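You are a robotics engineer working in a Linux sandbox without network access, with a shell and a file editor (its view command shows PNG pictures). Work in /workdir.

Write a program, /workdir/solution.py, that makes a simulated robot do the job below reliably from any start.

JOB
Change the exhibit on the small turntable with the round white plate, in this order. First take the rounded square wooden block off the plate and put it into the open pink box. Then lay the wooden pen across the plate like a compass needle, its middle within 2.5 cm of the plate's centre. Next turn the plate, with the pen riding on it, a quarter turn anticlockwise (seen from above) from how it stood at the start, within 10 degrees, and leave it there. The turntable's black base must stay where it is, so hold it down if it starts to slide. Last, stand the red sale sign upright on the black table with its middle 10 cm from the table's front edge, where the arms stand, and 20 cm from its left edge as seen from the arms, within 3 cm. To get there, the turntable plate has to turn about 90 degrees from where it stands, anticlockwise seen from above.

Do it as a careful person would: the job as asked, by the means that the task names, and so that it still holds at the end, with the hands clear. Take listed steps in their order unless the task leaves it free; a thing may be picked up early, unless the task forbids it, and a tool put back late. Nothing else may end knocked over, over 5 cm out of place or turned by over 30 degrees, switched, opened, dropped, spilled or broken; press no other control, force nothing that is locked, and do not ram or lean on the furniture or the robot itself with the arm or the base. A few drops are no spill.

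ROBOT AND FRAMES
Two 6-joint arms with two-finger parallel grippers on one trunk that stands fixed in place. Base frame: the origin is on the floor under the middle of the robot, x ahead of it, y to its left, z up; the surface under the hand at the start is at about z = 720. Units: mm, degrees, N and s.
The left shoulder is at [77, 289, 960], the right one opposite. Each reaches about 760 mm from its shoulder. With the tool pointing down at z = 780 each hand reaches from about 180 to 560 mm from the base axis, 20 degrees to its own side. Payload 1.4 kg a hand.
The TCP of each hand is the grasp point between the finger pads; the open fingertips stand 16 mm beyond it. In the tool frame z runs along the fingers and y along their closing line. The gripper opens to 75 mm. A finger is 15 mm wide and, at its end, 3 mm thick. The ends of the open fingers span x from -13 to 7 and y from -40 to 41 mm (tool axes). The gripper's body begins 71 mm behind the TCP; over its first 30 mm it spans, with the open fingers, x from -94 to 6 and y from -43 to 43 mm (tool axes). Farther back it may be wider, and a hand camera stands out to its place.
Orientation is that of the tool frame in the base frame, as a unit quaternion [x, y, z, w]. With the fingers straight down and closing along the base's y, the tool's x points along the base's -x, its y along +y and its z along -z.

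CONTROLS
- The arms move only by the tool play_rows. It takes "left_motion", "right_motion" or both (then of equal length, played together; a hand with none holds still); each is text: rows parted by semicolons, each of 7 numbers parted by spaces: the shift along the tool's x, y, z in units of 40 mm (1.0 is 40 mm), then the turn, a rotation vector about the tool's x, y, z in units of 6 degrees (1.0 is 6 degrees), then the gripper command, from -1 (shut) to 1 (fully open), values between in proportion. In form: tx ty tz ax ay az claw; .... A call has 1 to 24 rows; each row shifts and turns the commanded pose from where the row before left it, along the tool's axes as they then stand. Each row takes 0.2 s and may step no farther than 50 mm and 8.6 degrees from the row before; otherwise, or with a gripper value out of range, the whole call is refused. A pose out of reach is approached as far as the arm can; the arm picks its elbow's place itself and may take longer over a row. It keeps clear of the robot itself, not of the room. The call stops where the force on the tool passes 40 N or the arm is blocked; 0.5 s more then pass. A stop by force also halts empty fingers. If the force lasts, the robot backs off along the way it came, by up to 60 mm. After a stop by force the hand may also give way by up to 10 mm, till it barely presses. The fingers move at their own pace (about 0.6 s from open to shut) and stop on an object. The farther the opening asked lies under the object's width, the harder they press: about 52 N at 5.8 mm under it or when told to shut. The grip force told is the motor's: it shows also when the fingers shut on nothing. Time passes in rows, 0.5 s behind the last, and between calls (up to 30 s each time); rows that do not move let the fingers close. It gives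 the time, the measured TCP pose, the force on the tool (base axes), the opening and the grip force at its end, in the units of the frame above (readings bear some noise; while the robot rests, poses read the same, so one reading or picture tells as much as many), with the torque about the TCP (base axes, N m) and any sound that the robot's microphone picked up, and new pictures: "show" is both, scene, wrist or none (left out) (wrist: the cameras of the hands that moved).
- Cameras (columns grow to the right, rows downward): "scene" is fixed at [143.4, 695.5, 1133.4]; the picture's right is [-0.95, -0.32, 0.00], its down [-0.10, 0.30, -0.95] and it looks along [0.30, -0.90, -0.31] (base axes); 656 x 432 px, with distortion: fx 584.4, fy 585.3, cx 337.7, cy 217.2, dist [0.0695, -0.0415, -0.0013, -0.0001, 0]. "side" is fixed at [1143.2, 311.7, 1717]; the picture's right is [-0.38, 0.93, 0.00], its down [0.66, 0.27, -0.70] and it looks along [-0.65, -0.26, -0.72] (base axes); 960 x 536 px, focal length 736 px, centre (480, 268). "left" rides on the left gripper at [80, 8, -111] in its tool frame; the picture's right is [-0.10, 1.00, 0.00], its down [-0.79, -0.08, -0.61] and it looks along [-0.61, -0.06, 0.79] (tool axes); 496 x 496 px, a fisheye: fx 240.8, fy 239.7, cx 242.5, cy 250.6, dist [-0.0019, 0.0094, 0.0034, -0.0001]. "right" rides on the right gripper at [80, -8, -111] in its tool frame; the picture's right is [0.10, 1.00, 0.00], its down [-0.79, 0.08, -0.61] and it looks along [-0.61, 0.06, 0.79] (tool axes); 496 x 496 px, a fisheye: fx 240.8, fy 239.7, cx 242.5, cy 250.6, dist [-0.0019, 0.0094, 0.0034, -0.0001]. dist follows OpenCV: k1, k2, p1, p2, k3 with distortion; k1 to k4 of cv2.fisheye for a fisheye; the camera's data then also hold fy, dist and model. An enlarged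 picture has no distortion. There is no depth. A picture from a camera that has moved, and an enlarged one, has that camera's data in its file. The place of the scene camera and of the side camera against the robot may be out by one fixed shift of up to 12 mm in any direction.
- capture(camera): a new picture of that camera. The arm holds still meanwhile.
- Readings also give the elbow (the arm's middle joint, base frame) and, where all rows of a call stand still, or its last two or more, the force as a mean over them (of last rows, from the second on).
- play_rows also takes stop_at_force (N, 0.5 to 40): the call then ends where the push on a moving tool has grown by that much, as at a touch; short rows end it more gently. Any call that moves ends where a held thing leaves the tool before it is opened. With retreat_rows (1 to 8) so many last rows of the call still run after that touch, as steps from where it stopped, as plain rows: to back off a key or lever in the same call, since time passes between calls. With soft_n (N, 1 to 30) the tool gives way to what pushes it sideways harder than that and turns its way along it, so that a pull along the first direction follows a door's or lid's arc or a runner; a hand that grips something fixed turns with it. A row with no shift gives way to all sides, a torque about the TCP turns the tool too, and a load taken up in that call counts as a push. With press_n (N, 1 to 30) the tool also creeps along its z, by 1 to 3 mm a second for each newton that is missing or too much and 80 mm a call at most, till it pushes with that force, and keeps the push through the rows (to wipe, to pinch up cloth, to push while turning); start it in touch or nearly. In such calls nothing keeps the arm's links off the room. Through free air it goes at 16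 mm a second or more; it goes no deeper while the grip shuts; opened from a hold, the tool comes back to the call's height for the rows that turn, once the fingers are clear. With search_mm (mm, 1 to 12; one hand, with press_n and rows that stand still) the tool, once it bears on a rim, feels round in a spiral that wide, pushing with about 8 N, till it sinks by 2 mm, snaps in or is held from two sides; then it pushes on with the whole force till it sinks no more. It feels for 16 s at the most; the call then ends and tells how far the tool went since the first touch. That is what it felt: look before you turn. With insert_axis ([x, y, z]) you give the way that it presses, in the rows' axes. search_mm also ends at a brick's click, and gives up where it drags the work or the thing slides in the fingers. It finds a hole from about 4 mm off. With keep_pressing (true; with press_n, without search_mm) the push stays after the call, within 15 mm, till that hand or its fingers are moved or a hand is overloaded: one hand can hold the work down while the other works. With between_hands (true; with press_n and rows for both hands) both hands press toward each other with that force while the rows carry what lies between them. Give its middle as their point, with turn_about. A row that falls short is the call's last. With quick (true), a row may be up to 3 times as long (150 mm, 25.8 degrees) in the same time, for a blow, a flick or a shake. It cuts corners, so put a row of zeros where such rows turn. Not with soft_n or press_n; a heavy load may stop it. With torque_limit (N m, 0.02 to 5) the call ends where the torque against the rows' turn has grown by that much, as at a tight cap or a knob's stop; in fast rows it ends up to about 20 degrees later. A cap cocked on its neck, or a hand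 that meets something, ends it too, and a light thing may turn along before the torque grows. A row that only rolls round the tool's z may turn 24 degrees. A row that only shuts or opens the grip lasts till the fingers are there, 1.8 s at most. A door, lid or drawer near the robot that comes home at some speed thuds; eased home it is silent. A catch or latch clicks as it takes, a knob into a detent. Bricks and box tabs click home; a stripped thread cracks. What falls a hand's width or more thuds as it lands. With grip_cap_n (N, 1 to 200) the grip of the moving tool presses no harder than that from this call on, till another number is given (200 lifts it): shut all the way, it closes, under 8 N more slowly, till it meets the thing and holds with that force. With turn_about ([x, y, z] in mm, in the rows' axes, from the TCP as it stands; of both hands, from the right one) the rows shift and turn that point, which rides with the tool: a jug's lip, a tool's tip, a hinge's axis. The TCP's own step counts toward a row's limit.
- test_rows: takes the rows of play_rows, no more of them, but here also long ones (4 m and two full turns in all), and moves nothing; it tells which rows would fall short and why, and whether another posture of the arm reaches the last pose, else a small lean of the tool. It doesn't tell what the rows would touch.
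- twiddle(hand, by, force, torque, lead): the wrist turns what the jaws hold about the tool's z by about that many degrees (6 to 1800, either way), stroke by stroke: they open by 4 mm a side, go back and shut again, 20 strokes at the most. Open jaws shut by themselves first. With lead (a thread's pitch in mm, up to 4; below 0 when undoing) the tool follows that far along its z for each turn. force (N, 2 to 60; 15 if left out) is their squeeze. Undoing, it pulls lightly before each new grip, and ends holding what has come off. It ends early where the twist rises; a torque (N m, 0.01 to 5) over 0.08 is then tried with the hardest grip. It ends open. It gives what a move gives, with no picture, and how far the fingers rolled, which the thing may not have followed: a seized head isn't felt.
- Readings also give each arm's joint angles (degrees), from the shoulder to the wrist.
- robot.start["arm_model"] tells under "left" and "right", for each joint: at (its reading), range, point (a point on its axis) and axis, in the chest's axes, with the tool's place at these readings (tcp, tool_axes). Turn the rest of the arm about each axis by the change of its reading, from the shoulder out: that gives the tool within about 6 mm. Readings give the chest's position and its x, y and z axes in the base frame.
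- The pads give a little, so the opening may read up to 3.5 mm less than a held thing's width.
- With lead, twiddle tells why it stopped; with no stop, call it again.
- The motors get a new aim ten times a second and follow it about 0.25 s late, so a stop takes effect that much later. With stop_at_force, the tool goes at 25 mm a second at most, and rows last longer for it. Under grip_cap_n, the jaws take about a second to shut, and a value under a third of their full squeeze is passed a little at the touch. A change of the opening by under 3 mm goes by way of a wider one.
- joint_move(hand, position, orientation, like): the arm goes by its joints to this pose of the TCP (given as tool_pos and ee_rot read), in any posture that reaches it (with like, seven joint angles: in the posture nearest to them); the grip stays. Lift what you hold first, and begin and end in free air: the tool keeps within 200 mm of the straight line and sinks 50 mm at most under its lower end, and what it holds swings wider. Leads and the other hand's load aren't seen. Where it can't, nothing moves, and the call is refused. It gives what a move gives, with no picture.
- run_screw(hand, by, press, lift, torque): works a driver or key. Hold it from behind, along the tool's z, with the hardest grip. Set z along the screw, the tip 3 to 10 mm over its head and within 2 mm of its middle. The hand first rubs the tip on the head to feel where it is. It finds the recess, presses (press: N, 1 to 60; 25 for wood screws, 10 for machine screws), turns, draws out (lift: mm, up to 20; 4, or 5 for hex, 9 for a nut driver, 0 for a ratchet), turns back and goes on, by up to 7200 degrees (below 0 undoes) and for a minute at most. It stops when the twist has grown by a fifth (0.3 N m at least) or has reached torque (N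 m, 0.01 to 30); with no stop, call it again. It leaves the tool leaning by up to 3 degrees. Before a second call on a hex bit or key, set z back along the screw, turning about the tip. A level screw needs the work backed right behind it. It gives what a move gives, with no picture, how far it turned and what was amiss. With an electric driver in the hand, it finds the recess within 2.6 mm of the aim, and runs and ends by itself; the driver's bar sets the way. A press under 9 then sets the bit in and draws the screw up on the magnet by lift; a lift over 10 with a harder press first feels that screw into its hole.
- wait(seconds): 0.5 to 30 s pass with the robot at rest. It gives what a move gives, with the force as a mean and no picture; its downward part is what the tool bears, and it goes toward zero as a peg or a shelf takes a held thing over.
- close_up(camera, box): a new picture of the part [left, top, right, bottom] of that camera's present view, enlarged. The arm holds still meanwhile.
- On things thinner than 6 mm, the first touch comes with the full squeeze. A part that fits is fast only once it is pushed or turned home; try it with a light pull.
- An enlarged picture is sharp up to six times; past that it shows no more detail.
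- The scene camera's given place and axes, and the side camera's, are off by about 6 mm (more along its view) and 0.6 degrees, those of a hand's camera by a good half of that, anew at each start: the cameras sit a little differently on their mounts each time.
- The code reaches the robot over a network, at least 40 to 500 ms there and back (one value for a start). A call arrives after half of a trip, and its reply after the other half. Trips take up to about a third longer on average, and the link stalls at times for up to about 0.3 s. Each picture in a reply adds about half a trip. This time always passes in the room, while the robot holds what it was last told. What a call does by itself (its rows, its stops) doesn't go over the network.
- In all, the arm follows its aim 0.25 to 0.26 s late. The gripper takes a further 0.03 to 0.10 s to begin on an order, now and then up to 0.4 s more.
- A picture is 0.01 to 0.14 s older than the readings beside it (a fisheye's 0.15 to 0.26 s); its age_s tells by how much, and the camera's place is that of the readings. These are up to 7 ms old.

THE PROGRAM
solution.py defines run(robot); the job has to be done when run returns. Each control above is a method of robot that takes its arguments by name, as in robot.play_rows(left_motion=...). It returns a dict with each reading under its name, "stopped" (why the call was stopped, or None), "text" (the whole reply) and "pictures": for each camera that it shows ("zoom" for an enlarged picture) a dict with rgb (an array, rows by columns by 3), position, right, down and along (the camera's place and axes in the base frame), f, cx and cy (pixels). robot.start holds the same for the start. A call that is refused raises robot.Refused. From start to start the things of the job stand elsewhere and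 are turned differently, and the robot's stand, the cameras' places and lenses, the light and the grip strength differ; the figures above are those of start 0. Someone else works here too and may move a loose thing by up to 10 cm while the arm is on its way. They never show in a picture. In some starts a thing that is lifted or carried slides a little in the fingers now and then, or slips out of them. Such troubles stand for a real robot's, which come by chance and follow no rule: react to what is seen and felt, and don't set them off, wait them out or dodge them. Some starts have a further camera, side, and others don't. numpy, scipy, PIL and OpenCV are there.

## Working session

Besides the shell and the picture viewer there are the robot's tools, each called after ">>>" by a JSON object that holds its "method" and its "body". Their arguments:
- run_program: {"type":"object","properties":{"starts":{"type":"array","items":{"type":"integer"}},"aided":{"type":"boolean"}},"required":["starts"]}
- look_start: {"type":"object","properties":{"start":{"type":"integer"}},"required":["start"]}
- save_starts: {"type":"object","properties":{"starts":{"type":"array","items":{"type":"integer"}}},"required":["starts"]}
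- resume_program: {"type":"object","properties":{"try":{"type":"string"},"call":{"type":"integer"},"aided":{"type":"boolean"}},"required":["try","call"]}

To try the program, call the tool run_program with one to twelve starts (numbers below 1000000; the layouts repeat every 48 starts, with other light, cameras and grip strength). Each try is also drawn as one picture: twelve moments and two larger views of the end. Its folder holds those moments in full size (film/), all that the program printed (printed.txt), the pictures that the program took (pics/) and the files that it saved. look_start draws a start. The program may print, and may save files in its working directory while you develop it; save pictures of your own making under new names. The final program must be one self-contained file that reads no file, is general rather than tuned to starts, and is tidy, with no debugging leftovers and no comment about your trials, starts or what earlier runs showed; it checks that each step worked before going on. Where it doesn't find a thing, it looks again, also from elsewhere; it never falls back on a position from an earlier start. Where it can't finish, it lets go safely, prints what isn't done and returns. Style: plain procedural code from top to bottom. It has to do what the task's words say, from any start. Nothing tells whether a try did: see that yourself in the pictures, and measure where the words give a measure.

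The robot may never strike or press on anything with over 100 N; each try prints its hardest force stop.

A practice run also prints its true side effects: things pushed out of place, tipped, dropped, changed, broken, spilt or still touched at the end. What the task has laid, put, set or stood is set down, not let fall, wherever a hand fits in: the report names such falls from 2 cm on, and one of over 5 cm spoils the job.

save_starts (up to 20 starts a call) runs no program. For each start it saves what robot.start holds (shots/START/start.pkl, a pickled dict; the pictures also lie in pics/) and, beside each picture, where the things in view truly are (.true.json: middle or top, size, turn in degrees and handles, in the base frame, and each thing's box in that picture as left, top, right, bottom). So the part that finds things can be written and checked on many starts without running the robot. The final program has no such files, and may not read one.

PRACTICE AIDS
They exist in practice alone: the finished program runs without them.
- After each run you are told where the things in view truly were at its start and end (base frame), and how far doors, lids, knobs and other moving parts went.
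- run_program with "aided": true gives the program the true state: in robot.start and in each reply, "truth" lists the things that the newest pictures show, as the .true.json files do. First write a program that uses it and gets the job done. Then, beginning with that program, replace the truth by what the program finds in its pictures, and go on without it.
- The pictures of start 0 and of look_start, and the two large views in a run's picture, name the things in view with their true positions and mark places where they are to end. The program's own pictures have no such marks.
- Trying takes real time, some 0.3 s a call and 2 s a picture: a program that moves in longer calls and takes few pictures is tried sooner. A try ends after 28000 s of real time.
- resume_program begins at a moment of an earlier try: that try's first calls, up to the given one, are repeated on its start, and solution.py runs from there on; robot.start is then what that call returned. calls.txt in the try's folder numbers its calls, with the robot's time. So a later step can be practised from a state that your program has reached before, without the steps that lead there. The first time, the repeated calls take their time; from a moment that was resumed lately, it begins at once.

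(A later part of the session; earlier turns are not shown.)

```bash
cd /workdir && cat src/d_job.py
```

```text
# ---------------------------------------------------------------- looking for things

LOOKOUTS = {
    "left": [pointing((335, 220, 980), 0, 3), pointing((380, 150, 990), 0, 50), pointing((340, 90, 985), -20, 8),
             pointing((420, 230, 985), -25, 30), pointing((330, 270, 980), 10, 3), pointing((430, 40, 990), -10, 55)],
    "right": [pointing((340, -260, 950), 0, 8), pointing((380, -370, 980), 0, 12), pointing((350, -140, 960), 25, 12),
              pointing((420, -250, 985), -10, 30), pointing((290, -340, 950), -20, 3)],
}


def look(robot, places, arm, things=()):
    """Take a picture with the hand's camera, level it by the plate and look for things in it.  The view's "found"
    names those that it shows.  Where the plate seems to have shifted, the table under it has too."""
    view = new_view(robot.capture(camera=arm.name)["pictures"][arm.name], arm.tool, arm.gap, arm.level, arm.white)
    if arm.load:
        find_in_hand(view, arm)
    earlier = dict(places)
    view.found = [thing.name for thing in (PLATE, *things) if spot(view, places, thing)]
    if "plate" in view.found:
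        arm.white = colour_cast(view, places)
        if "plate" in earlier and "table" in earlier and "table" not in view.found:
            places["table"] = shifted(places["table"], (places["plate"] - earlier["plate"])[:3, 3])
    arm.level = view.level
    return view


def find_in_hand(view, arm):
    """Bring the load's pose in the fingers up to date, and blank it out of the view.  It counts as having slid down or
    swung only where that fits the picture plainly better."""
    hand, doubt = hand_of(arm), view.doubt
    view.doubt = np.eye(3) * 1e-4
    best = fit(view, arm.load, hand @ arm.hold, (10, 3, 0, 0, 0, 3))
    freedom = (6, 3, 6, 0, 0, 3) if arm.load is SIGN else (6, 3, 6, 3, 10, 3)
    slid = max((fit(view, arm.load, shifted(hand @ arm.hold, -drop * UP), freedom) for drop in (0, 9, 18, 27)),
               key=lambda one: one.quality)
    if slid.quality > best.quality + 0.1:
        best = slid
    if best.quality > 0.6:
        arm.hold = inverse(hand) @ best.pose
    view.doubt = doubt
    hide(view, inverse(view.mount) @ arm.hold, np.vstack(arm.load.parts))


def lookouts(places, arm):
    return [pose for pose in LOOKOUTS[arm.name] if awkwardness(arm, pose, obstacles(places), OPEN) < COMFORTABLE]


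def locate(robot, places, arm, *things, usable=lambda: True):
    """Look from where the hand is, then from one lookout after the other, until one view shows the things at places
    that are usable."""
    names = [thing.name for thing in things]
    for lookout in [None] + lookouts(places, arm):
        if lookout is not None:
            travel(robot, places, arm, lookout)
        if set(names) <= set(look(robot, places, arm, things).found) and usable():
            return
    raise Setback(f"no view shows the {' and the '.join(names)} where needed")


def park(robot, places, arm):
    if distance_between(hand_of(arm), PARKED[arm.name]) > 30:
        travel(robot, places, arm, PARKED[arm.name])


def take_over(robot, places, arms, name):
    """The arm of that name, once the other one is out of its way."""
    park(robot, places, arms["left" if name == "right" else "right"])
    return arms[name]


def find(robot, places, arms, thing, first, usable=lambda: True):
    """Look for a thing with one arm and, failing that, with the other."""
    second = "left" if first == "right" else "right"
    try:
        locate(robot, places, take_over(robot, places, arms, first), thing, usable=usable)
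    except Setback:
        locate(robot, places, take_over(robot, places, arms, second), thing, usable=usable)


# ---------------------------------------------------------------- taking things and setting them down

# arm: the usual one.  pitch: the hand's best pitch; with the block it leans back far enough to stay over the box.
# lift and rise: how high the thing is lifted, and brought over its place.  leg: how far the hand goes between looks.
# depth: how far the hand feels its way down; the light box would be dragged along if it were pressed on.
HANDLING = {"block": SimpleNamespace(arm="right", pitch=35, lift=35, rise=75, leg=600, depth=15),
            "pen": SimpleNamespace(arm="left", pitch=25, lift=40, rise=30, leg=600, depth=30),
            "sign": SimpleNamespace(arm="left", pitch=15, lift=22, rise=22, leg=130, depth=50)}


def destination(places, arm, thing):
    """Where a thing is to stand, and the heading that it should have there."""
    if thing is BLOCK:
        return np.r_[places["box"][:2, 3], BOX_FLOOR_Z], heading(places["box"][:3, 3] - arm.shoulder) / 2
    if thing is PEN:
        return places["plate"][:3, 3], heading(places["plate"][:3, 3] - SHOULDERS["left"])
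    return carried(places["table"], (100, -200, 0)), yaw_of(places["table"]) + 90


def plan_set_down(places, arm, thing, hold, lie, chosen=None):
    """The hand's best pose for standing a thing at its place, and the pose above it.  It keeps close to an earlier
    choice."""
    place, best_yaw = destination(places, arm, thing)
    options = []
    for turn in range(-180, 180, 5):
        hand = frame(place, best_yaw + turn) @ lie.pose @ inverse(hold)
        cost = abs(wrapped(turn, 180)) / 2 + (60 if thing is SIGN and abs(turn) > 90 else 0)
        if chosen:
            cost = abs(wrapped(turn - chosen.turn)) * 4
        options.append(option(cost, [hand, shifted(hand, HANDLING[thing.name].rise * UP)], 45, turn=turn))
    return cheapest(arm, options, obstacles(places, without=[thing.name, "box"]))


def backed(hand, back, rise):
    return shifted(hand, rise * UP - back * hand[:3, 2])


def pinches(point, yaw, width, pitch):
    """Ways to pinch the block or the pen with the fingertips at a point.  From "hover" the hand takes a last look,
    then it goes by "approach" to "start" and shuts at "end"."""
    hand = pointing(point, yaw, pitch) @ frame(-FINGERTIP)
    hover = backed(hand, 25, 50)
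    for cost, room in (0, 44), (4, 31), (15, 18):
        yield option(cost, [hand, hover], min(width + room, OPEN), hover=hover, approach=[shifted(hand, 25 * UP)],
                     start=hand, end=hand, shove=np.zeros(3))


def board_grasps(point, length_yaw, width, pitch):
    """Ways to take the sign by its board.  A far sign can only be reached askew: the hand then goes a little to the
    side, and comes back while the fingers shut and swing the board in between them, which shoves it forward.  The last
    look is always taken from one side, since the board's edge alone tells little."""
    for skew in range(-55, 56, 5):
        yaw, sine = length_yaw + skew, np.sin(np.radians(skew))
        end = pointing(point - 10 * np.sin(np.radians(pitch)) * toward(yaw), yaw, pitch)
        start = shifted(end, 25 * sine * toward(yaw + 90))
        approach = [backed(start, 75, 30), backed(start, 55, 10)]
        shove = 50 * (1 - np.cos(np.radians(skew))) * toward(yaw)
        for aside in (165 * sine - 85, 165 * sine + 85) if abs(skew) < 30 else [0]:
            hover = shifted(approach[0], aside * toward(yaw + 90))
            yield option(1.2 * abs(skew) + abs(aside) / 15, [start, shifted(end, 22 * UP), hover], OPEN, hover=hover,
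                         approach=approach, start=start, end=end, shove=shove)


def hold_in(hand, pose):
    """A thing's pose in the tool frame, once the shutting fingers have brought it into line."""
    turn = wrapped(heading(hand[:3, 1]) - 90 - yaw_of(pose), 180)
    return inverse(hand) @ nudged(pose, np.r_[0, 0, 0, 0, 0, turn])


def plan_grasp(places, arm, thing, blind=()):
    """The best grasp from which the thing can also be set down at its place, or None.  It shuns the blind poses, from
    which the thing couldn't be made out."""
    pose = places[thing.name]
    lie = rest_of(thing, pose)
    point = carried(footprint(thing, pose), lie.grip)
    options = []
    for pitch, side in product(range(0, 86 if thing is SIGN else 46, 5), (0, 180)):
        grasps = list((board_grasps if thing is SIGN else pinches)(point, yaw_of(pose) + side, lie.width, pitch))
        delivery = plan_set_down(places, arm, thing, hold_in(grasps[0].end, pose), lie)
        for grasp in grasps if delivery else []:
            grasp.cost += 0.6 * abs(pitch - HANDLING[thing.name].pitch) + delivery.cost
            grasp.cost += min(distance_between(grasp.hover, hand_of(arm)) / 6, 10)
            grasp.cost += sum(max(0, 80 - distance_between(grasp.hover, hand)) for hand in blind)
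            options.append(grasp)
    return cheapest(arm, options, obstacles(places, without=[thing.name]))


def best_arm(places, arms, thing):
    """The name of the arm that takes a thing to its place with most ease, or None."""
    plans = {name: plan_grasp(places, arm, thing) for name, arm in arms.items()}
    costs = {name: plan.cost + (0 if name == HANDLING[thing.name].arm else 40 if thing is not SIGN else 300)
             for name, plan in plans.items() if plan}
    return min(costs, key=costs.get, default=None)


def advance(robot, places, arm, goal, leg):
    """Go one leg of the way to a goal."""
    way = along(hand_of(arm), route(places, arm, hand_of(arm), goal))
    gone = np.cumsum([np.linalg.norm(one[:3, 3] - other[:3, 3]) for one, other in zip([hand_of(arm)] + way, way)])
    way = way if gone[-1] < 1.25 * leg else way[:np.searchsorted(gone, leg) + 1]
    move(robot, arm, way, 25, 1)
    if distance_between(hand_of(arm), way[-1]) > 40:
        raise Setback(f"the {arm.name} arm doesn't get where it is sent")


def shut_on(robot, arm, thing, width):
    grip(robot, arm, 0)
    if abs(arm.gap - width - 2) > 5.5:
        raise Setback(f"the fingers missed the {thing.name}")


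def pick_up(robot, places, arm, thing):
    """Go to a thing, see that it is still there, take it and lift it clear."""
    if arm.opening < OPEN:
        grip(robot, arm, OPEN)
    seen, blind = False, []
    for _ in range(14):
        grasp = needed(plan_grasp(places, arm, thing, blind), f"the {thing.name}")
        if seen and distance_between(grasp.hover, hand_of(arm)) < 35:
            break
        advance(robot, places, arm, grasp.hover, HANDLING[thing.name].leg)
        seen = thing.name in look(robot, places, arm, [thing]).found
        if not seen and distance_between(grasp.hover, hand_of(arm)) < 45:
            blind.append(grasp.hover)
            locate(robot, places, arm, thing)
    else:
        raise Setback(f"the {thing.name} doesn't stay in one place")
    move(robot, arm, grasp.approach, 20, 1, grasp.opening)
    move(robot, arm, [grasp.start], 10)
    if thing is SIGN:
        move(robot, arm, [grasp.end], 2, opening=6)
    shut_on(robot, arm, thing, rest_of(thing, places[thing.name]).width)
    arm.load, arm.hold = thing, hold_in(hand_of(arm), shifted(places.pop(thing.name), grasp.shove))
    move(robot, arm, [shifted(hand_of(arm), HANDLING[thing.name].lift * UP)], 10, 1)


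def check_hold(arm):
    if arm.gap < 3:
        raise Setback(f"the {arm.load.name} slipped out of the fingers")


def carry(robot, places, arm):
    """Bring the load over its place, leg by leg, and give the hand's pose for setting it down."""
    thing, plan = arm.load, None
    for _ in range(14):
        check_hold(arm)
        view = look(robot, places, arm, [BOX] if thing is BLOCK and plan else [])
        lie = rest_of(thing, hand_of(arm) @ arm.hold)
        plan = needed(plan_set_down(places, arm, thing, arm.hold, lie, plan), f"the place for the {thing.name}")
        hand, hover = plan.hands
        if distance_between(hover, hand_of(arm)) > 25:
            advance(robot, places, arm, hover, HANDLING[thing.name].leg)
        elif thing is BLOCK and "box" not in view.found:
            locate(robot, places, arm, BOX)
        else:
            return hand
    raise Setback(f"the {thing.name} doesn't get to its place")


def lower(robot, arm, hand, depth):
    """Lower the hand over a pose by short steps, until it falls behind its command and is felt to bear on something.
    Then take the strain off, or the arm would spring aside as the fingers open."""
    top, behind = hand_of(arm)[2, 3], 0.0
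    for sent in np.arange(5, depth + 5, 5):
        move(robot, arm, [shifted(hand, (hand_of(arm)[2, 3] - 5 - hand[2, 3]) * UP)])
        behind = sent - (top - hand_of(arm)[2, 3])
        if behind + arm.upthrust > 9.5:
            break
    if behind > 3:
        play(robot, arm, [np.r_[(behind - 2) * arm.tool[2, :3], 0, 0, 0], np.zeros(6)], [arm.opening] * 2)


def set_down(robot, places, arm, hand):
    """Lower the load until it stands, let it settle between the slackened fingers, open them and draw back."""
    thing = arm.load
    move(robot, arm, [shifted(hand, 14 * UP)], 15, 1)
    lower(robot, arm, hand, HANDLING[thing.name].depth)
    check_hold(arm)
    places[thing.name] = hand @ arm.hold
    arm.load = arm.hold = None
    grip(robot, arm, min(arm.gap + 6, OPEN))
    move(robot, arm, [shifted(hand_of(arm), 6 * UP)], 2, opening=OPEN if thing is SIGN else min(arm.gap + 24, OPEN))
    move(robot, arm, [backed(hand_of(arm), 10, 70)], 15)


def transfer(robot, places, arms, thing):
    """Find a thing and take it to its place.  Gives the arm that did it."""
    find(robot, places, arms, thing, HANDLING[thing.name].arm, usable=lambda: best_arm(places, arms, thing))
    arm = take_over(robot, places, arms, best_arm(places, arms, thing))
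    pick_up(robot, places, arm, thing)
    set_down(robot, places, arm, carry(robot, places, arm))
    return arm


def let_go(robot, places, arm):
    """After a setback: lower whatever is still held onto what is under it, open the hand and lift it clear."""
    if arm.load:
        thing, pose = arm.load, hand_of(arm) @ arm.hold
        fall = max(0, lowest(thing, pose) - ground(places, thing, pose[:3, 3]))
        places[thing.name] = standing(places, thing, pose)
        arm.load = arm.hold = None
        if arm.gap > 3:
            with suppress(Setback):
                lower(robot, arm, hand_of(arm), fall + 15)
    if hand_of(arm)[2, 3] < 930:
        with suppress(Setback):
            grip(robot, arm, OPEN if hand_of(arm)[2, 3] > 830 else np.clip(arm.gap + 30, arm.opening, OPEN))
            move(robot, arm, [backed(hand_of(arm), 10, 70)], 15)


# ---------------------------------------------------------------- a block or pen that has tumbled

TABLE_TOP = lattice(range(200, 640, 12), range(-500, 340, 12), [TABLE_Z])


def viewpoint_on(places, arm, place, views):
    """A pose for a close view of a place: the first from straight above, the others from sides not yet taken, and none
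    across the box's wall or the plate's edge."""
    edges = obstacles(places, without=["block", "pen"])
    options = []
    for yaw, pitch in product(range(0, 360, 20), (-45, -30, -10, 10, 25)):
        hand = pointing(place, yaw, pitch) @ frame((-40, 0, -90))
        eye = carried(hand, (80, 0, -111))
        cost = distance_between(hand, hand_of(arm)) / 20 + (0 if views else 3 * abs(pitch + 10))
        cost += sum(max(0, 130 - apart(frame(eye), view.tool @ view.mount)) for view in views)
        in_the_way = np.linalg.norm(edges[edges[:, 2] > 755, None] - np.linspace(place, eye, 20), axis=-1) < 35
        options.append(option(cost + 8 * in_the_way.any(axis=1).sum(), [hand], OPEN))
    return needed(cheapest(arm, options, obstacles(places), COMFORTABLE), "a close view").hands[0]


def trace(robot, places, arm, thing):
    """Where a thing has got to, seen from close above its last known place or else from the lookouts, or None."""
    place = lying_at(places, thing, places[thing.name][:3, 3])
    for lookout in [viewpoint_on(places, arm, place, [])] + lookouts(places, arm):
        travel(robot, places, arm, lookout)
        middle = middle_of_wood(look(robot, places, arm), places, thing, place)
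        if middle is not None:
            return middle
    return None


def study(robot, places, arm, thing):
    """Make out from several sides how a thing lies.  Tells whether it could."""
    middle, views, middles = trace(robot, places, arm, thing), [], []
    while middle is not None and len(views) < 4:
        place = lying_at(places, thing, middle)
        travel(robot, places, arm, viewpoint_on(places, arm, place, views))
        view = look(robot, places, arm, [BOX] if thing is BLOCK else [])
        middle = middle_of_wood(view, places, thing, place)
        if middle is not None:
            views.append(view)
            middles.append(middle)
    found = fit_any_way(views, thing, middles) if len(views) > 1 else None
    if not found or found.quality < 0.5:
        return False
    places[thing.name] = found.pose
    return True


def at_rest(places, thing):
    """Whether a thing lies flat on the ground.  It doesn't matter how the pen has rolled."""
    pose = footprint(thing, places[thing.name])
    flat = tilt_of(pose) < 12 if thing is BLOCK else abs(pose[2, 0]) < 0.12
    return flat and abs(pose[2, 3] - ground(places, thing, pose[:3, 3])) < 15


def plan_righting(places, arm, thing):
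    """The best way to pinch a thing as it lies and to put it on the plate, as near upright as the hand can."""
    cloud = np.vstack([obstacles(places, without=[thing.name]), TABLE_TOP])
    options = []
    for lie, side, pitch in product(thing.rests + thing.stopovers, (0, 180), range(-45, 66, 10)):
        hand = pointing(lie.grip, side, pitch) @ frame(lie.beyond * UP - FINGERTIP)
        hold = inverse(hand) @ lie.pose
        start, opening = places[thing.name] @ inverse(hold), np.clip(lie.width + 22, 38, OPEN)
        cost = (180 - tilt_of(start)) / 2 + abs(pitch - 20) / 5 + 4 * (8 - lie.beyond)
        cost += tilt_of(lie.pose) if thing is BLOCK else 0
        depth = 28 + lie.width / 3
        hands = [start, backed(start, depth, 0), backed(start, depth, 35)]
        grasp = start[2, 2] < -0.6 and cheapest(arm, [option(cost, hands, opening)], cloud)
        for yaw in range(0, 360, 20) if grasp else []:
            end = frame(places["plate"][:3, 3] - lowest(thing, lie.pose) * UP, yaw) @ hand
            options.append(option(grasp.cost + distance_between(start, end) / 30, [shifted(end, 14 * UP)], opening,
                                  grasp=hold, width=lie.width, depth=depth, end=end))
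    return cheapest(arm, options, cloud)


def set_to_rights(robot, places, arms, thing):
    """See how a thing lies after a setback.  As long as it leans, is upside down or is too close to something for the
    usual grasp, take it as it can be taken and put it on the plate nearer upright."""
    arm = take_over(robot, places, arms, HANDLING[thing.name].arm)
    grip(robot, arm, OPEN)
    for _ in range(4):
        awkward = study(robot, places, arm, thing) and not (at_rest(places, thing) and best_arm(places, arms, thing))
        plan = awkward and plan_righting(places, arm, thing)
        if not plan:
            return
        travel(robot, places, arm, backed(places[thing.name] @ inverse(plan.grasp), plan.depth, 35), 1)
        found = fit(look(robot, places, arm), thing, places[thing.name], (15, 15, 8, 4, 4, 4), (20, 14, 10, 7, 5, 3))
        places[thing.name], hand = found.pose, found.pose @ inverse(plan.grasp)
        if found.quality < 0.4:
            continue
        move(robot, arm, [backed(hand, plan.depth, 0)], 10, 1, plan.opening)
        move(robot, arm, [hand], 8)
        shut_on(robot, arm, thing, plan.width)
        arm.load, arm.hold = thing, inverse(hand_of(arm)) @ places.pop(thing.name)
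        move(robot, arm, [shifted(hand_of(arm), 60 * UP)], 10, 1)
        travel(robot, places, arm, shifted(plan.end, 35 * UP))
        look(robot, places, arm)
        set_down(robot, places, arm, shifted(plan.end, (PLATE_Z - lowest(thing, plan.end @ arm.hold)) * UP))
    raise Setback(f"the {thing.name} doesn't come upright")


# ---------------------------------------------------------------- the plate

LETTERING_RADII = np.arange(66, 90, 0.5)


def plate_viewpoint(places, arm):
    """A pose from which the hand's camera sees the whole plate below the fingers."""
    centre = places["plate"][:3, 3]
    options = [option(pitch, [pointing(centre, heading(centre - arm.shoulder), pitch) @ frame((-55, 0, -120))], OPEN)
               for pitch in range(25, 51, 5)]
    return needed(cheapest(arm, options, obstacles(places)), "a view of the plate").hands[0]


def read_plate(robot, places, arm, viewpoint, things=()):
    """A close view of the plate.  Its "lettering" is the print on the plate's border, unrolled by half degrees."""
    travel(robot, places, arm, viewpoint, 1)
    view = look(robot, places, arm, things)
    if "plate" not in view.found:
        raise Setback("the plate isn't to be seen")
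    rings = np.array([at_height(circle(radius, 720), 0) for radius in LETTERING_RADII]) + places["plate"][:3, 3]
    border = np.clip(pixels(view, to_camera(view), rings[-1]), 0, np.array(view.free.shape[::-1]) - 1)
    box = [int(value) for value in (*border.min(axis=0), *border.max(axis=0))]
    picture = robot.close_up(camera=arm.name, box=box)["pictures"]["zoom"]
    close = new_view(picture, arm.tool, arm.gap, arm.level, arm.white)
    close.doubt = view.doubt
    view.found += [thing.name for thing in things if spot(close, places, thing)]
    spots = pixels(close, to_camera(close), rings)
    grey = gaussian_filter(sampled(close.colours["grey"], spots), 1, mode=("nearest", "wrap"))
    paper = grey_closing(grey, size=(11, 9), mode=("nearest", "wrap"))
    wood = gaussian_filter(sampled(close.colours["wood"], spots), 1.5, mode=("nearest", "wrap"))
    covered = (wood > np.median(wood) + 0.35) | (paper < 0.6 * np.median(paper)) | ~in_sight(close, spots)
    ink = np.minimum(1 - grey / paper, 0.15) * ~grey_dilation(covered, size=(9, 11), mode=("nearest", "wrap"))
    view.lettering = gaussian_filter(ink, 0.8, mode="wrap") - gaussian_filter(ink, (2, 8), mode="wrap")
    return view


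def lettering_turn(before, after):
    """By how much the print has turned from one close view to another, or None where no good match stands out."""
    turns = np.arange(-90, 270, 0.5)
    columns = np.argmax(gaussian_filter1d((before ** 2).sum(axis=0), 20, mode="wrap")) + np.arange(-50, 51)
    word = unit(before[4:-4, columns % 720].ravel())
    match = np.array([max(word @ unit(after[row:row + len(before) - 8, (columns + round(2 * turn)) % 720].ravel())
                          for row in range(9)) for turn in turns])
    best = np.argmax(match)
    rival = match[np.abs(wrapped(turns - turns[best])) > 4].max()
    return turns[best] if match[best] > max(0.5, 1.4 * rival) else None


def inspect_exhibit(robot, places, arms, plate):
    """See how far the pen lies from the plate's middle, and bring the plate's turn and its base's slide up to date.
    The turn is told by the print, failing that by the pen that rides on the plate, and failing that by the stroke."""
    view = read_plate(robot, places, take_over(robot, places, arms, "left"), plate.viewpoint, [PEN])
    pen_yaw = yaw_of(places["pen"]) if "pen" in view.found else None
    by_print = lettering_turn(plate.lettering, view.lettering)
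    if by_print is not None:
        plate.turned = by_print
    elif pen_yaw is not None and plate.pen_yaw is not None:
        plate.turned += wrapped(pen_yaw - plate.pen_yaw - plate.pushed / 2, 180) + plate.pushed / 2
    else:
        plate.turned += plate.pushed
    plate.pen_yaw, plate.pushed, plate.slid = pen_yaw, 0.0, apart(places["plate"], plate.home)
    plate.pen_off = np.inf if pen_yaw is None else apart(footprint(PEN, places["pen"]), places["plate"])


def push_plate_round(robot, places, arm, angle, press):
    """Turn the plate with the shut fingertips laid on it beside the pen, pressed on by so many mm."""
    centre = places["plate"][:3, 3]
    inward = heading(arm.shoulder - centre)

    def tips_at(bearing, pitch, height=0.0):
        return pointing(centre + 70 * toward(bearing) + height * UP, inward + 180, pitch) @ frame(-FINGERTIP)

    options = []
    for offset in range(-170, 181, 10):
        first = inward + offset - angle
        if abs(np.sin(np.radians(first - yaw_of(places["pen"])))) > 0.6:
            for pitch in 20, 30, 40:
                hands = [tips_at(first + angle * k / 3, pitch, 5) for k in range(4)]
                options.append(option(abs(offset) / 5 + pitch / 5, hands, 0, first=first, pitch=pitch))
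    stroke = needed(cheapest(arm, options, obstacles(places, without=["plate", "pen"])), "the plate")
    grip(robot, arm, 0)
    travel(robot, places, arm, tips_at(stroke.first, stroke.pitch, 60))
    move(robot, arm, [tips_at(stroke.first, stroke.pitch, 6)], 12, 1)
    touched = heading(carried(hand_of(arm), FINGERTIP) - centre)
    move(robot, arm, [shifted(hand_of(arm), -(6 + press) * UP)], 4)
    for _ in range(3):
        tips = carried(hand_of(arm), FINGERTIP) - centre
        left = wrapped(touched + angle - heading(tips))
        if abs(left) > 1.5:
            bearings = np.linspace(0, left, int(abs(left) / 6) + 2)[1:] + heading(tips)
            move(robot, arm, [tips_at(bearing, stroke.pitch, tips[2]) for bearing in bearings])
    move(robot, arm, [shifted(hand_of(arm), (press + 70) * UP)], 8)


# ---------------------------------------------------------------- the steps

def survey(robot, places, arms, plate):
    """Find what stands on the table, and note how the plate stands before anything is touched."""
    left, right = arms["left"], arms["right"]
    travel(robot, places, right, LOOKOUTS["right"][0])
    look(robot, places, right, [BOX])
    park(robot, places, right)
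    for lookout in LOOKOUTS["left"][:2]:
        travel(robot, places, left, lookout)
        look(robot, places, left, [thing for thing in (TABLE, PEN, SIGN) if thing.name not in places])
    for thing in PLATE, SIGN, TABLE:
        if thing.name not in places:
            find(robot, places, arms, thing, "left")
    plate.viewpoint = plate_viewpoint(places, take_over(robot, places, arms, "left"))
    plate.lettering = read_plate(robot, places, left, plate.viewpoint, [BLOCK]).lettering
    plate.home = places["plate"]


def box_the_block(robot, places, arms, plate):
    find(robot, places, arms, BOX, "right")
    arm = transfer(robot, places, arms, BLOCK)
    locate(robot, places, arm, BOX, BLOCK, usable=lambda: in_the_box(places, places["block"][:3, 3]))


def lay_the_pen(robot, places, arms, plate):
    plate.pen_yaw = None
    transfer(robot, places, arms, PEN)
    inspect_exhibit(robot, places, arms, plate)
    if plate.pen_off > 14:
        raise Setback("the pen isn't in the middle of the plate")


def turn_the_plate(robot, places, arms, plate, tolerance=4):
    """Turn the plate stroke by stroke.  The fingertips press harder where they slip or where the base begins to slide,
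    which holds it down."""
    press = 7.0
    for _ in range(8):
        before, slid, pushed = plate.turned, plate.slid, plate.pushed
        inspect_exhibit(robot, places, arms, plate)
        if plate.pen_off > 20:
            lay_the_pen(robot, places, arms, plate)
        if abs(plate.turned - 90) < tolerance:
            return
        if pushed and (wrapped(plate.turned - before) / pushed < 0.4 or plate.slid > slid + 5):
            press = min(press + 4, 19)
        plate.pushed = wrapped(90 - plate.turned)
        push_plate_round(robot, places, arms["left"], plate.pushed, press)
    raise Setback("the plate doesn't come round to a quarter turn")


def stand_the_sign(robot, places, arms, plate):
    transfer(robot, places, arms, SIGN)
    arm = take_over(robot, places, arms, "left")
    travel(robot, places, arm, pointing(destination(places, arm, SIGN)[0] + (30, 30, 265), 0, 3))
    grip(robot, arm, 0)
    locate(robot, places, arm, SIGN, TABLE)
    place, yaw = destination(places, arm, SIGN)
    if apart(places["sign"], frame(place)) > 14 or abs(wrapped(yaw_of(places["sign"]) - yaw, 180)) > 25:
        raise Setback("the sign isn't at its place")


def check_the_exhibit(robot, places, arms, plate):
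    turn_the_plate(robot, places, arms, plate, tolerance=8)


def clear_hands(robot, places, arms):
    for arm in sorted(arms.values(), key=lambda one: -distance_between(hand_of(one), PARKED[one.name])):
        let_go(robot, places, arm)
        with suppress(Setback):
            park(robot, places, arm)


def attempt(robot, places, arms, plate, step):
    """Try a step until it has worked, a few times at the most.  After a setback its thing may have tumbled."""
    thing = {box_the_block: BLOCK, lay_the_pen: PEN, turn_the_plate: PEN, check_the_exhibit: PEN}.get(step)
    for earlier_tries in range(6):
        try:
            if earlier_tries and thing and thing.name in places:
                set_to_rights(robot, places, arms, thing)
            step(robot, places, arms, plate)
            return True
        except (Setback, robot.Refused) as setback:
            print("setback:", setback)
            clear_hands(robot, places, arms)
    return False


def run(robot):
    arms = {name: new_arm(name, robot.start) for name in SHOULDERS}
    places = {}
    plate = SimpleNamespace(turned=0.0, pushed=0.0, slid=0.0, pen_yaw=None)
    steps = [survey, box_the_block, lay_the_pen, turn_the_plate, stand_the_sign, check_the_exhibit]
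    while steps and attempt(robot, places, arms, plate, steps[0]):
        steps.pop(0)
    clear_hands(robot, places, arms)
    print("not done: " + ", ".join(step.__name__.replace("_", " ") for step in steps) if steps else "done")
```

```bash
cd /workdir && cat src/a_head.py src/c_arm.py
```

```text
"""Change the exhibit on the turntable.

The block goes into the box, the pen onto the plate, the plate is turned a quarter turn and the sign is stood at its
place.  Everything is found with the hand cameras: the known outline of a thing is fitted to the picture, and the same
fit tells how far the hand truly leans and sags, which its readings don't.  Units are mm and degrees; a pose is a
4 x 4 matrix.
"""
from contextlib import suppress
from itertools import product
from types import SimpleNamespace

import cv2
import numpy as np
from scipy.ndimage import gaussian_filter, gaussian_filter1d, grey_closing, grey_dilation, label, map_coordinates
from scipy.spatial import ConvexHull
from scipy.spatial.transform import Rotation

TABLE_Z = 720.0
PLATE_Z = 762.0
PLATE_RADIUS = 95.5
BOX_FLOOR_Z = 724.0
UP = np.array([0.0, 0.0, 1.0])


class Setback(Exception):
    """Something went otherwise than planned."""


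# ---------------------------------------------------------------- poses

def frame(place=(0, 0, 0), yaw=0.0, pitch=0.0, roll=0.0):
    pose = np.eye(4)
    pose[:3, :3] = Rotation.from_euler("ZYX", [yaw, pitch, roll], degrees=True).as_matrix()
    pose[:3, 3] = place
    return pose


def twist(step):
    """The pose made of a shift and a rotation vector."""
    pose = np.eye(4)
    pose[:3, :3] = cv2.Rodrigues(np.radians(np.array(step[3:], float)))[0]
    pose[:3, 3] = step[:3]
    return pose


def untwist(pose):
    return np.r_[pose[:3, 3], Rotation.from_matrix(pose[:3, :3]).as_rotvec(degrees=True)]


def nudged(pose, step):
    """The pose shifted along, and turned in its place about, the base's axes."""
    moved = twist(step) @ pose
    moved[:3, 3] = pose[:3, 3] + step[:3]
    return moved


def shifted(pose, shift):
    return nudged(pose, np.r_[shift, 0, 0, 0])


def levelled(pose, level):
    """The pose with its height, roll and pitch changed."""
    return nudged(pose, np.r_[0, 0, level, 0])


def inverse(pose):
    return np.linalg.inv(pose)


def carried(pose, points):
    return np.asarray(points, float) @ pose[:3, :3].T + pose[:3, 3]


def unit(vectors):
    return vectors / (np.linalg.norm(vectors, axis=-1, keepdims=True) + 1e-9)


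def heading(vector):
    return np.degrees(np.arctan2(vector[1], vector[0]))


def toward(angle):
    return np.array([np.cos(np.radians(angle)), np.sin(np.radians(angle)), 0.0])


def wrapped(angle, period=360.0):
    return (angle + period / 2) % period - period / 2


def yaw_of(pose):
    return heading(pose[:3, 0])


def tilt_of(pose):
    return np.degrees(np.arccos(np.clip(pose[2, 2], -1, 1)))


def apart(one, other):
    """The distance between two poses, seen from above."""
    return np.linalg.norm(one[:2, 3] - other[:2, 3])


def distance_between(one, other):
    """The distance between two poses, where a degree counts as two mm."""
    step = untwist(inverse(one) @ other)
    return np.linalg.norm(np.r_[step[:3], 2 * step[3:]])


# ---------------------------------------------------------------- shapes

def circle(radius, count=48):
    return radius * np.array([toward(a)[:2] for a in np.arange(count) * 360 / count])


def rounded(length, width, radius):
    return np.vstack([circle(radius, 24) + [i * (length / 2 - radius), j * (width / 2 - radius)]
                      for i in (-1, 1) for j in (-1, 1)])


def at_height(points, z):
    return np.c_[points, np.full(len(points), float(z))]


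def lattice(xs, ys, zs):
    return np.array([(x, y, z) for x in xs for y in ys for z in zs], float)


def round_bar(sections):
    return np.vstack([np.c_[np.full(16, x), circle(radius, 16) + [0, 10.5]] for x, radius in sections])


def rim(length, width):
    xs, ys = np.linspace(-length / 2, length / 2, 15), np.linspace(-width / 2, width / 2, 9)
    return np.vstack([lattice(xs, ys[[0, -1]], [0]), lattice(xs[[0, -1]], ys, [0])])[:, :2]


def rest(pose=np.eye(4), grip=None, width=None, beyond=0):
    """A way that a thing can lie: its pose over its footprint, the point in the footprint's frame where the fingers
    take it, its width there, and how far their tips go beyond that point."""
    return SimpleNamespace(pose=pose, grip=grip, width=width, beyond=beyond)


def rest_of(thing, pose):
    return max(thing.rests, key=lambda one: one.pose[2, :3] @ pose[2, :3])


def footprint(thing, pose):
    return pose @ inverse(rest_of(thing, pose).pose)


def lowest(thing, pose):
    return carried(pose, np.vstack([*thing.parts, thing.bulk]))[:, 2].min()


# A thing's frame has its origin in the middle of its foot and x along its length.  "parts" are convex and make up the
# outline in the pictures; "inside" and "outside" are points that show its colour and points that don't; "bulk" is what
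# the arms keep away from; "turns" are the ways round that look much alike; "enough" is the quality that a fit needs.
# "leans" are the pitches and rolls that a fall may leave it in, and "stopovers" more ways to take it up from there and
# put it down again.
PLATE = SimpleNamespace(
    name="plate", colour="pale", yaws=[0], turns=[0], enough=0.72, freedom=(20, 20, 0, 0, 0, 0), rests=[rest()],
    parts=[at_height(circle(PLATE_RADIUS), 0)],
    inside=at_height(np.vstack([circle(84, 24), circle(60, 12)]), 0), outside=at_height(circle(108, 32), 0),
    bulk=np.vstack([*(at_height(circle(radius, int(radius / 2)), 0) for radius in (PLATE_RADIUS, 87, 77, 60, 30)),
                    at_height(circle(PLATE_RADIUS), -30), lattice((-125, -108), (-20, 0, 20), [-14])]))
BOX = SimpleNamespace(
    name="box", colour="pale", yaws=range(0, 180, 10), turns=[0], enough=0.7, freedom=(20, 20, 0, 0, 0, 12),
    rests=[rest()],
    parts=[lattice((-95.2, 95.2), (-55.2, 55.2), [52])],
    inside=lattice((-80, -40, 0, 40, 80), (-41, 0, 41), [52]),
    outside=np.vstack([lattice((-80, -40, 0, 40, 80), (-64, 64), [52]), lattice((-104, 104), (-40, 0, 40), [52])]),
    bulk=np.vstack([at_height(rim(188, 108), z) for z in (26, 52)]))
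BLOCK = SimpleNamespace(
    name="block", colour="wood", yaws=range(0, 90, 10), turns=[0, 90], enough=0.65, freedom=(20, 20, 0, 0, 0, 15),
    rests=[rest(grip=(0, 0, 24.5), width=7)],
    leans=[(0, 0), (0, 45), (45, 0), (35, 35), (-35, 35), (0, 90), (90, 0), (0, 143), (122, 0), (0, 180)],
    stopovers=[rest(frame(pitch=tilt) @ frame((0, 0, -9), spin), grip=(0, 0, 0), width=62, beyond=beyond)
               for tilt in (0, 25, 40, 55, 90, 122) for spin in range(0, 360, 90) for beyond in (8, 0)],
    parts=[np.vstack([at_height(rounded(62, 62, 17.5), 0), at_height(rounded(62, 62, 17.5), 16),
                      at_height(rounded(58, 58, 15.5), 18)]),
           lattice((-18, 18), (-3.5, 3.5), (18, 39))],
    inside=lattice((-20, 0, 20), (-20, 0, 20), [12]), outside=at_height(circle(50, 16), 12),
    bulk=np.vstack([at_height(circle(35, 16), 0), at_height(circle(35, 16), 18), lattice((-18, 0, 18), [0], [39])]))
PEN_ROLLED = {side: frame((0, 5 * side, 10.5), roll=103 * side) @ frame((0, 0, -10.5)) for side in (1, -1)}
PEN = SimpleNamespace(
    name="pen", colour="wood", yaws=range(0, 180, 10), turns=[0, 180], enough=0.7, freedom=(20, 20, 0, 0, 0, 12),
    rests=[rest(grip=(3, 0, 26), width=7)] + [rest(pose, (-33, 4 * side, 2), 23) for side, pose in PEN_ROLLED.items()],
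    leans=list(product((-25, 0, 25), (-103, 0, 103))),
    stopovers=[rest(pose, (end, 4 * side, 5), 23) for side, pose in [(0, frame()), *PEN_ROLLED.items()]
               for end in (-72, 54)],
    parts=[round_bar([(-79, 10.5), (60, 10.5), (86, 3)]), round_bar([(-92, 6), (-79, 6)]),
           lattice((-13, 33), (-3.5, 3.5), (19, 41))],
    inside=lattice(range(-70, 71, 14), (-4, 4), [14]),
    outside=np.vstack([lattice(range(-70, 71, 28), (-30, 30), [14]), lattice((-104, -114, 102, 112), (-4, 4), [14])]),
    bulk=np.vstack([lattice(range(-90, 91, 12), (-9, 9), (0, 19)), lattice((-13, 2, 18, 33), [0], [41])]))
SIGN = SimpleNamespace(
    name="sign", colour="red", yaws=range(0, 180, 10), turns=[0], enough=0.68, freedom=(20, 20, 0, 0, 0, 15),
    rests=[rest(grip=(0, 0, 136), width=6)],
    parts=[lattice((-50, 50), (-3, 3), (95, 170))],
    inside=np.vstack([lattice((-42, -21, 0, 21, 42), [0], (103, 162)), lattice((-44, 44), [0], (122, 142))]),
    outside=np.vstack([lattice((-40, -20, 0, 20, 40), [0], (83, 182)), lattice((-62, 62), [0], (105, 132, 160))]),
    bulk=np.vstack([lattice(np.linspace(-50, 50, 9), [0], np.linspace(95, 170, 6)),
                    lattice([0], [0], range(15, 95, 15)), lattice((-40, 0, 40), (-30, 0, 30), [0])]))
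# The table's frame is its front left corner, with x pointing away from the arms.  Its outline is that of the corner
# alone.  Its bulk is the pane on its left edge, the way round behind that pane, and the display case's near corner.
TABLE = SimpleNamespace(
    name="table", colour="table", yaws=range(-9, 10, 3), turns=[0], enough=0.78, freedom=(20, 20, 0, 0, 0, 6),
    rests=[rest()],
    parts=[lattice((0, 140), (-140, 0), [0])],
    inside=np.vstack([lattice([12], range(-15, -140, -15), [0]), lattice(range(15, 140, 15), [-12], [0])]),
    outside=np.vstack([lattice([-12], range(-15, -140, -15), [0]), lattice(range(15, 140, 15), [12], [0])]),
    bulk=np.vstack([lattice(range(250, 620, 30), [-8], range(40, 540, 30)),
                    lattice([250], range(22, 200, 30), range(40, 540, 30)),
                    lattice([312], range(-700, -980, -25), range(25, 226, 25)),
                    lattice(range(337, 540, 25), [-700], range(25, 226, 25))]))
BEYOND_THE_TABLE = lattice(range(0, 141, 20), (15, 35, 55), [0]), lattice((-12, -24, -36), range(-10, -71, -12), [0])
THINGS = (PLATE, BOX, BLOCK, PEN, SIGN, TABLE)


# ---------------------------------------------------------------- arms

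SHOULDERS = {"left": (60, 300, 960), "right": (60, -300, 960)}
UPPER_ARM, FOREARM, WRIST = 264.0, 252.2, 74.0
WRIST_TO_TOOL = np.array([44.0, 0.0, 166.4])
JOINT_RANGES = np.array([(-140, 140), (-88, 118), (-12, 161), (-74, 102), (-88, 88), (-118, 118)])
FINGERTIP = np.array([3.0, 0.0, 16.0])
OPEN = 75.0


def pointing(place, yaw, pitch):
    """The hand at a place, heading along yaw, with its fingers raised by pitch from straight down."""
    return frame(place, yaw, 180 - pitch)


def new_arm(name, readings):
    """level and white: see new_view.  lag: how far each joint trails its command.  load and hold: the thing in the
    fingers and its pose in the tool frame.  stops: the poses where the hand has run into something."""
    arm = SimpleNamespace(name=name, shoulder=np.array(SHOULDERS[name], float), level=np.array([-4.0, 0.0, 0.0]),
                          white=np.ones(3), lag=np.zeros(6), opening=OPEN, load=None, hold=None, stops=[])
    note(arm, readings)
    return arm


def note(arm, readings):
    arm.tool = frame(readings[arm.name + "_tool_pos"])
    arm.tool[:3, :3] = Rotation.from_quat(readings[arm.name + "_ee_rot"]).as_matrix()
    arm.gap = readings[arm.name + "_finger_gap"]
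    arm.upthrust = readings[arm.name + "_wrist_force"][2]


def hand_of(arm):
    return levelled(arm.tool, arm.level)


def joints_for(arm, tool):
    """The joint angles for a pose of the tool, and how much of the arm's reach is to spare there."""
    wrist = carried(tool, -WRIST_TO_TOOL) - arm.shoulder
    turn = heading(wrist)
    fingers = tool[:3, 2] @ frame(yaw=turn)[:3, :3]
    lean, swing = heading(fingers[[2, 0]]) % 360, -np.degrees(np.arcsin(np.clip(fingers[1], -1, 1)))
    roll = yaw_of(inverse(frame(yaw=turn, pitch=lean, roll=swing)) @ tool)
    end = np.array([wrist[2], np.hypot(*wrist[:2]) - 20]) - WRIST * toward(lean)[:2]
    cosine = (end @ end - UPPER_ARM ** 2 - FOREARM ** 2) / (2 * UPPER_ARM * FOREARM)
    elbow = np.degrees(np.arccos(np.clip(cosine, -1, 1)))
    shoulder = heading(end) - heading(UPPER_ARM * toward(0) + FOREARM * toward(elbow))
    joints = np.array([turn, shoulder, elbow, lean - shoulder - elbow, swing, roll])
    return joints, UPPER_ARM + FOREARM - np.linalg.norm(end)


def links(arm, joints):
    """The frames of the forearm, the wrist and the tool."""
    turn, shoulder, elbow, bend, swing, roll = joints
    upper_arm = frame(arm.shoulder, yaw=turn) @ frame((20, 0, 0), pitch=shoulder)
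    forearm = upper_arm @ frame((0, 0, UPPER_ARM), pitch=elbow)
    wrist = forearm @ frame((0, 0, FOREARM), pitch=bend)
    return forearm, wrist, wrist @ frame((0, 0, WRIST), roll=swing) @ frame(yaw=roll) @ frame(WRIST_TO_TOOL)


def between(start, end, stride, turn=6.0):
    """Evenly spaced poses after the start, on the straight way to the end."""
    step = np.r_[end[:3, 3] - start[:3, 3], untwist(end @ inverse(start))[3:]]
    count = int(max(np.linalg.norm(step[:3]) / stride, np.linalg.norm(step[3:]) / turn)) + 1
    return [nudged(start, step * k / count) for k in range(1, count + 1)]


def play(robot, arm, steps, openings):
    rows = [" ".join(f"{value:.4f}" for value in (*step[:3] / 40, *step[3:] / 6, 2 * opening / OPEN - 1))
            for step, opening in zip(steps, openings)]
    arm.opening = openings[-1]
    for first in range(0, len(rows), 24):
        reply = robot.play_rows(**{arm.name + "_motion": "; ".join(rows[first:first + 24])})
        note(arm, reply)
        if reply["stopped"]:
            arm.lag = np.zeros(6)
            arm.stops += [] if arm.load else [hand_of(arm)]
            raise Setback(f"the {arm.name} arm was stopped: {reply['stopped']}")


def follow(robot, arm, tools, opening):
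    """Lead the tool through poses as it reads them.  Each joint is sent ahead by what friction makes it trail."""
    joints = joints_for(arm, arm.tool)[0]
    command, steps = links(arm, joints + arm.lag)[2], []
    for tool in tools:
        before, joints = joints, joints_for(arm, tool)[0]
        friction = np.array([0.18, 0.1 + apart(tool, frame(arm.shoulder)) / 850, 0.42, 0.3, 0.3, 0.25])
        arm.lag = np.clip(arm.lag + 4 * (joints - before), -friction, friction)
        for pose in between(command, links(arm, joints + arm.lag)[2], 45, 8):
            steps.append(untwist(inverse(command) @ pose))
            command = pose
    steps.append(np.zeros(6))
    play(robot, arm, steps, np.linspace(arm.opening, opening, len(steps) + 1)[1:])


def move(robot, arm, goals, stride=30.0, corrections=0, opening=None):
    """Take the hand through true poses in straight lines, by strides of so many mm."""
    tools = [arm.tool]
    for goal in goals:
        tools += between(tools[-1], levelled(goal, -arm.level), stride)
    follow(robot, arm, tools[1:], arm.opening if opening is None else opening)
    for _ in range(corrections):
        if np.linalg.norm(arm.tool[:3, 3] - tools[-1][:3, 3]) > 2:
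            follow(robot, arm, between(arm.tool, tools[-1], stride), arm.opening)


def grip(robot, arm, opening):
    play(robot, arm, np.zeros((3, 6)), [opening] * 3)


# ---------------------------------------------------------------- planning

def solid(corners):
    return np.unique(ConvexHull(corners).equations.round(4), axis=0)


FINGERS = {side: solid(finger_points(0, side)) for side in (1, -1)}
GRIPPER = [solid(lattice((6, -94), (-50, 50), (-58, -110))), solid(lattice((-8, -80), (-38, 38), (-110, -200))),
           solid(lattice((66, 108), (-28, 28), (-100, -144)))]
FOREARM_LINK = solid(lattice((-35, 35), (-35, 35), (0, FOREARM)))
WRIST_LINK = [solid(lattice((-40, 40), (-42, 42), (-38, WRIST + 35))),
              solid(lattice((-88, -40), (-30, 30), (WRIST - 30, WRIST + 30)))]
ROBOT_BEAM = lattice((130, 170), range(-420, 421, 15), (820, 850, 880))
PARKED = {"left": pointing((320, 310, 980), 0, 15), "right": pointing((320, -310, 980), 0, 15)}
COMFORTABLE, IMPOSSIBLE = 25.0, 100.0


def obstacles(places, without=()):
    """Points on what the arms keep away from.  They stand square to the table: any turn that it seems to have is the
    hand's own error, and is taken out about the plate."""
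    poses = {name: pose for name, pose in places.items() if name not in without}
    if "table" in poses and "plate" in places:
        plate, table = places["plate"], places["table"]
        poses["table"] = plate @ frame(yaw=-yaw_of(table)) @ inverse(plate) @ table
    return np.vstack([ROBOT_BEAM] + [carried(poses[thing.name], thing.bulk) for thing in THINGS if thing.name in poses])


def awkwardness(arm, hand, cloud, opening, hold=None):
    """A cost that grows as the arm nears its limits or a pose where it was stopped, or as it or its load nears a cloud
    of points."""
    joints, spare = joints_for(arm, hand)
    margin = np.minimum(joints - JOINT_RANGES[:, 0], JOINT_RANGES[:, 1] - joints).min()
    cost = max(0, 1.15 - spare / 17) ** 2 + max(0, 1.15 - margin / 12) ** 2
    if cost > 4:
        return IMPOSSIBLE * cost
    cost += max([0] + [0.9 - distance_between(hand, stop) / 130 for stop in arm.stops])
    forearm, wrist, _ = links(arm, joints)
    parts = [(forearm, FOREARM_LINK, 30)] + [(wrist, part, 30) for part in WRIST_LINK]
    parts += [(hand, part, 25) for part in GRIPPER]
    parts += [(hand @ frame((0, side * opening / 2, 0)), FINGERS[side], 15) for side in FINGERS]
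    if hold is not None:
        parts.append((hand @ hold, solid(arm.load.bulk), 25))
    shortfall = max(1.15 - (carried(inverse(pose), cloud) @ faces[:, :3].T + faces[:, 3]).max(axis=1).min() / room
                    for pose, faces, room in parts)
    return IMPOSSIBLE * (cost + max(0, shortfall) ** 2)


def option(cost, hands, opening, hold=None, **details):
    """A way to do something: what it costs in itself, and the poses that the hand has to take for it."""
    return SimpleNamespace(cost=cost, hands=hands, opening=opening, hold=hold, **details)


def cheapest(arm, options, cloud, limit=IMPOSSIBLE):
    """The best option that is possible, with its awkwardness added to its cost, or None."""
    best = None
    for candidate in sorted(options, key=lambda one: one.cost):
        bound, worst = min(limit, best.cost - candidate.cost if best else np.inf), 0.0
        for hand in candidate.hands:
            if worst < bound:
                worst = max(worst, awkwardness(arm, hand, cloud, candidate.opening, candidate.hold))
        if worst < bound:
            candidate.cost += worst
            best = candidate
    return best


def needed(plan, purpose):
    if plan is None:
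        raise Setback(f"the arm has no clear way to {purpose}")
    return plan


def raised(pose, height):
    """The pose, no lower than this height."""
    return shifted(pose, UP * max(0, height - pose[2, 3]))


def swing(arm, start, goal):
    """Poses on the way that turns all joints evenly."""
    return [links(arm, joints)[2] for joints in np.linspace(joints_for(arm, start)[0], joints_for(arm, goal)[0], 7)]


def along(start, corners):
    return [pose for one, other in zip([start] + corners, corners) for pose in between(one, other, 20, 10)]


def route(places, arm, start, goal):
    """The corners of a clear way for the hand: straight if it can be, else over or round what is in between, or at
    worst by way of its parking place.  A load is kept low where it can be."""
    climb, parked = 0.8 if arm.load else 0.12, PARKED[arm.name]
    ways = [(0, [goal])]
    for rise in 0, 30, 60, 100, 140, 180:
        ends = [raised(pose, min(start[2, 3], goal[2, 3]) + rise) for pose in (start, goal)]
        ways += [(1 + climb * rise, ends + [goal]), (10 + climb * rise, swing(arm, *ends) + [goal]),
                 (400 + rise / 10, swing(arm, ends[0], parked) + swing(arm, parked, ends[1]) + [goal])]
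    straight = between(start, goal, 2, 2)
    for distance, angle, rise in product((30, 60, 100, 140), range(0, 360, 45), (0, 30, 70)):
        detour = shifted(straight[len(straight) // 2], distance * toward(angle) + rise * UP)
        ways.append((distance / 10 + 3 * climb * rise, [detour, goal]))
    for leeway in 12, 30, 60:
        options = [option(cost, [hand for hand in along(start, corners) if distance_between(hand, start) > leeway],
                          max(arm.gap, arm.opening), arm.hold, corners=corners) for cost, corners in ways]
        way = cheapest(arm, options, obstacles(places), IMPOSSIBLE + leeway - 10)
        if way:
            return way.corners
    raise Setback(f"the {arm.name} arm has no clear way")


def travel(robot, places, arm, goal, corrections=0):
    move(robot, arm, route(places, arm, hand_of(arm), goal), 25 if arm.load else 35, corrections)
    if distance_between(hand_of(arm), goal) > 40:
        raise Setback(f"the {arm.name} arm doesn't get where it is sent")
```

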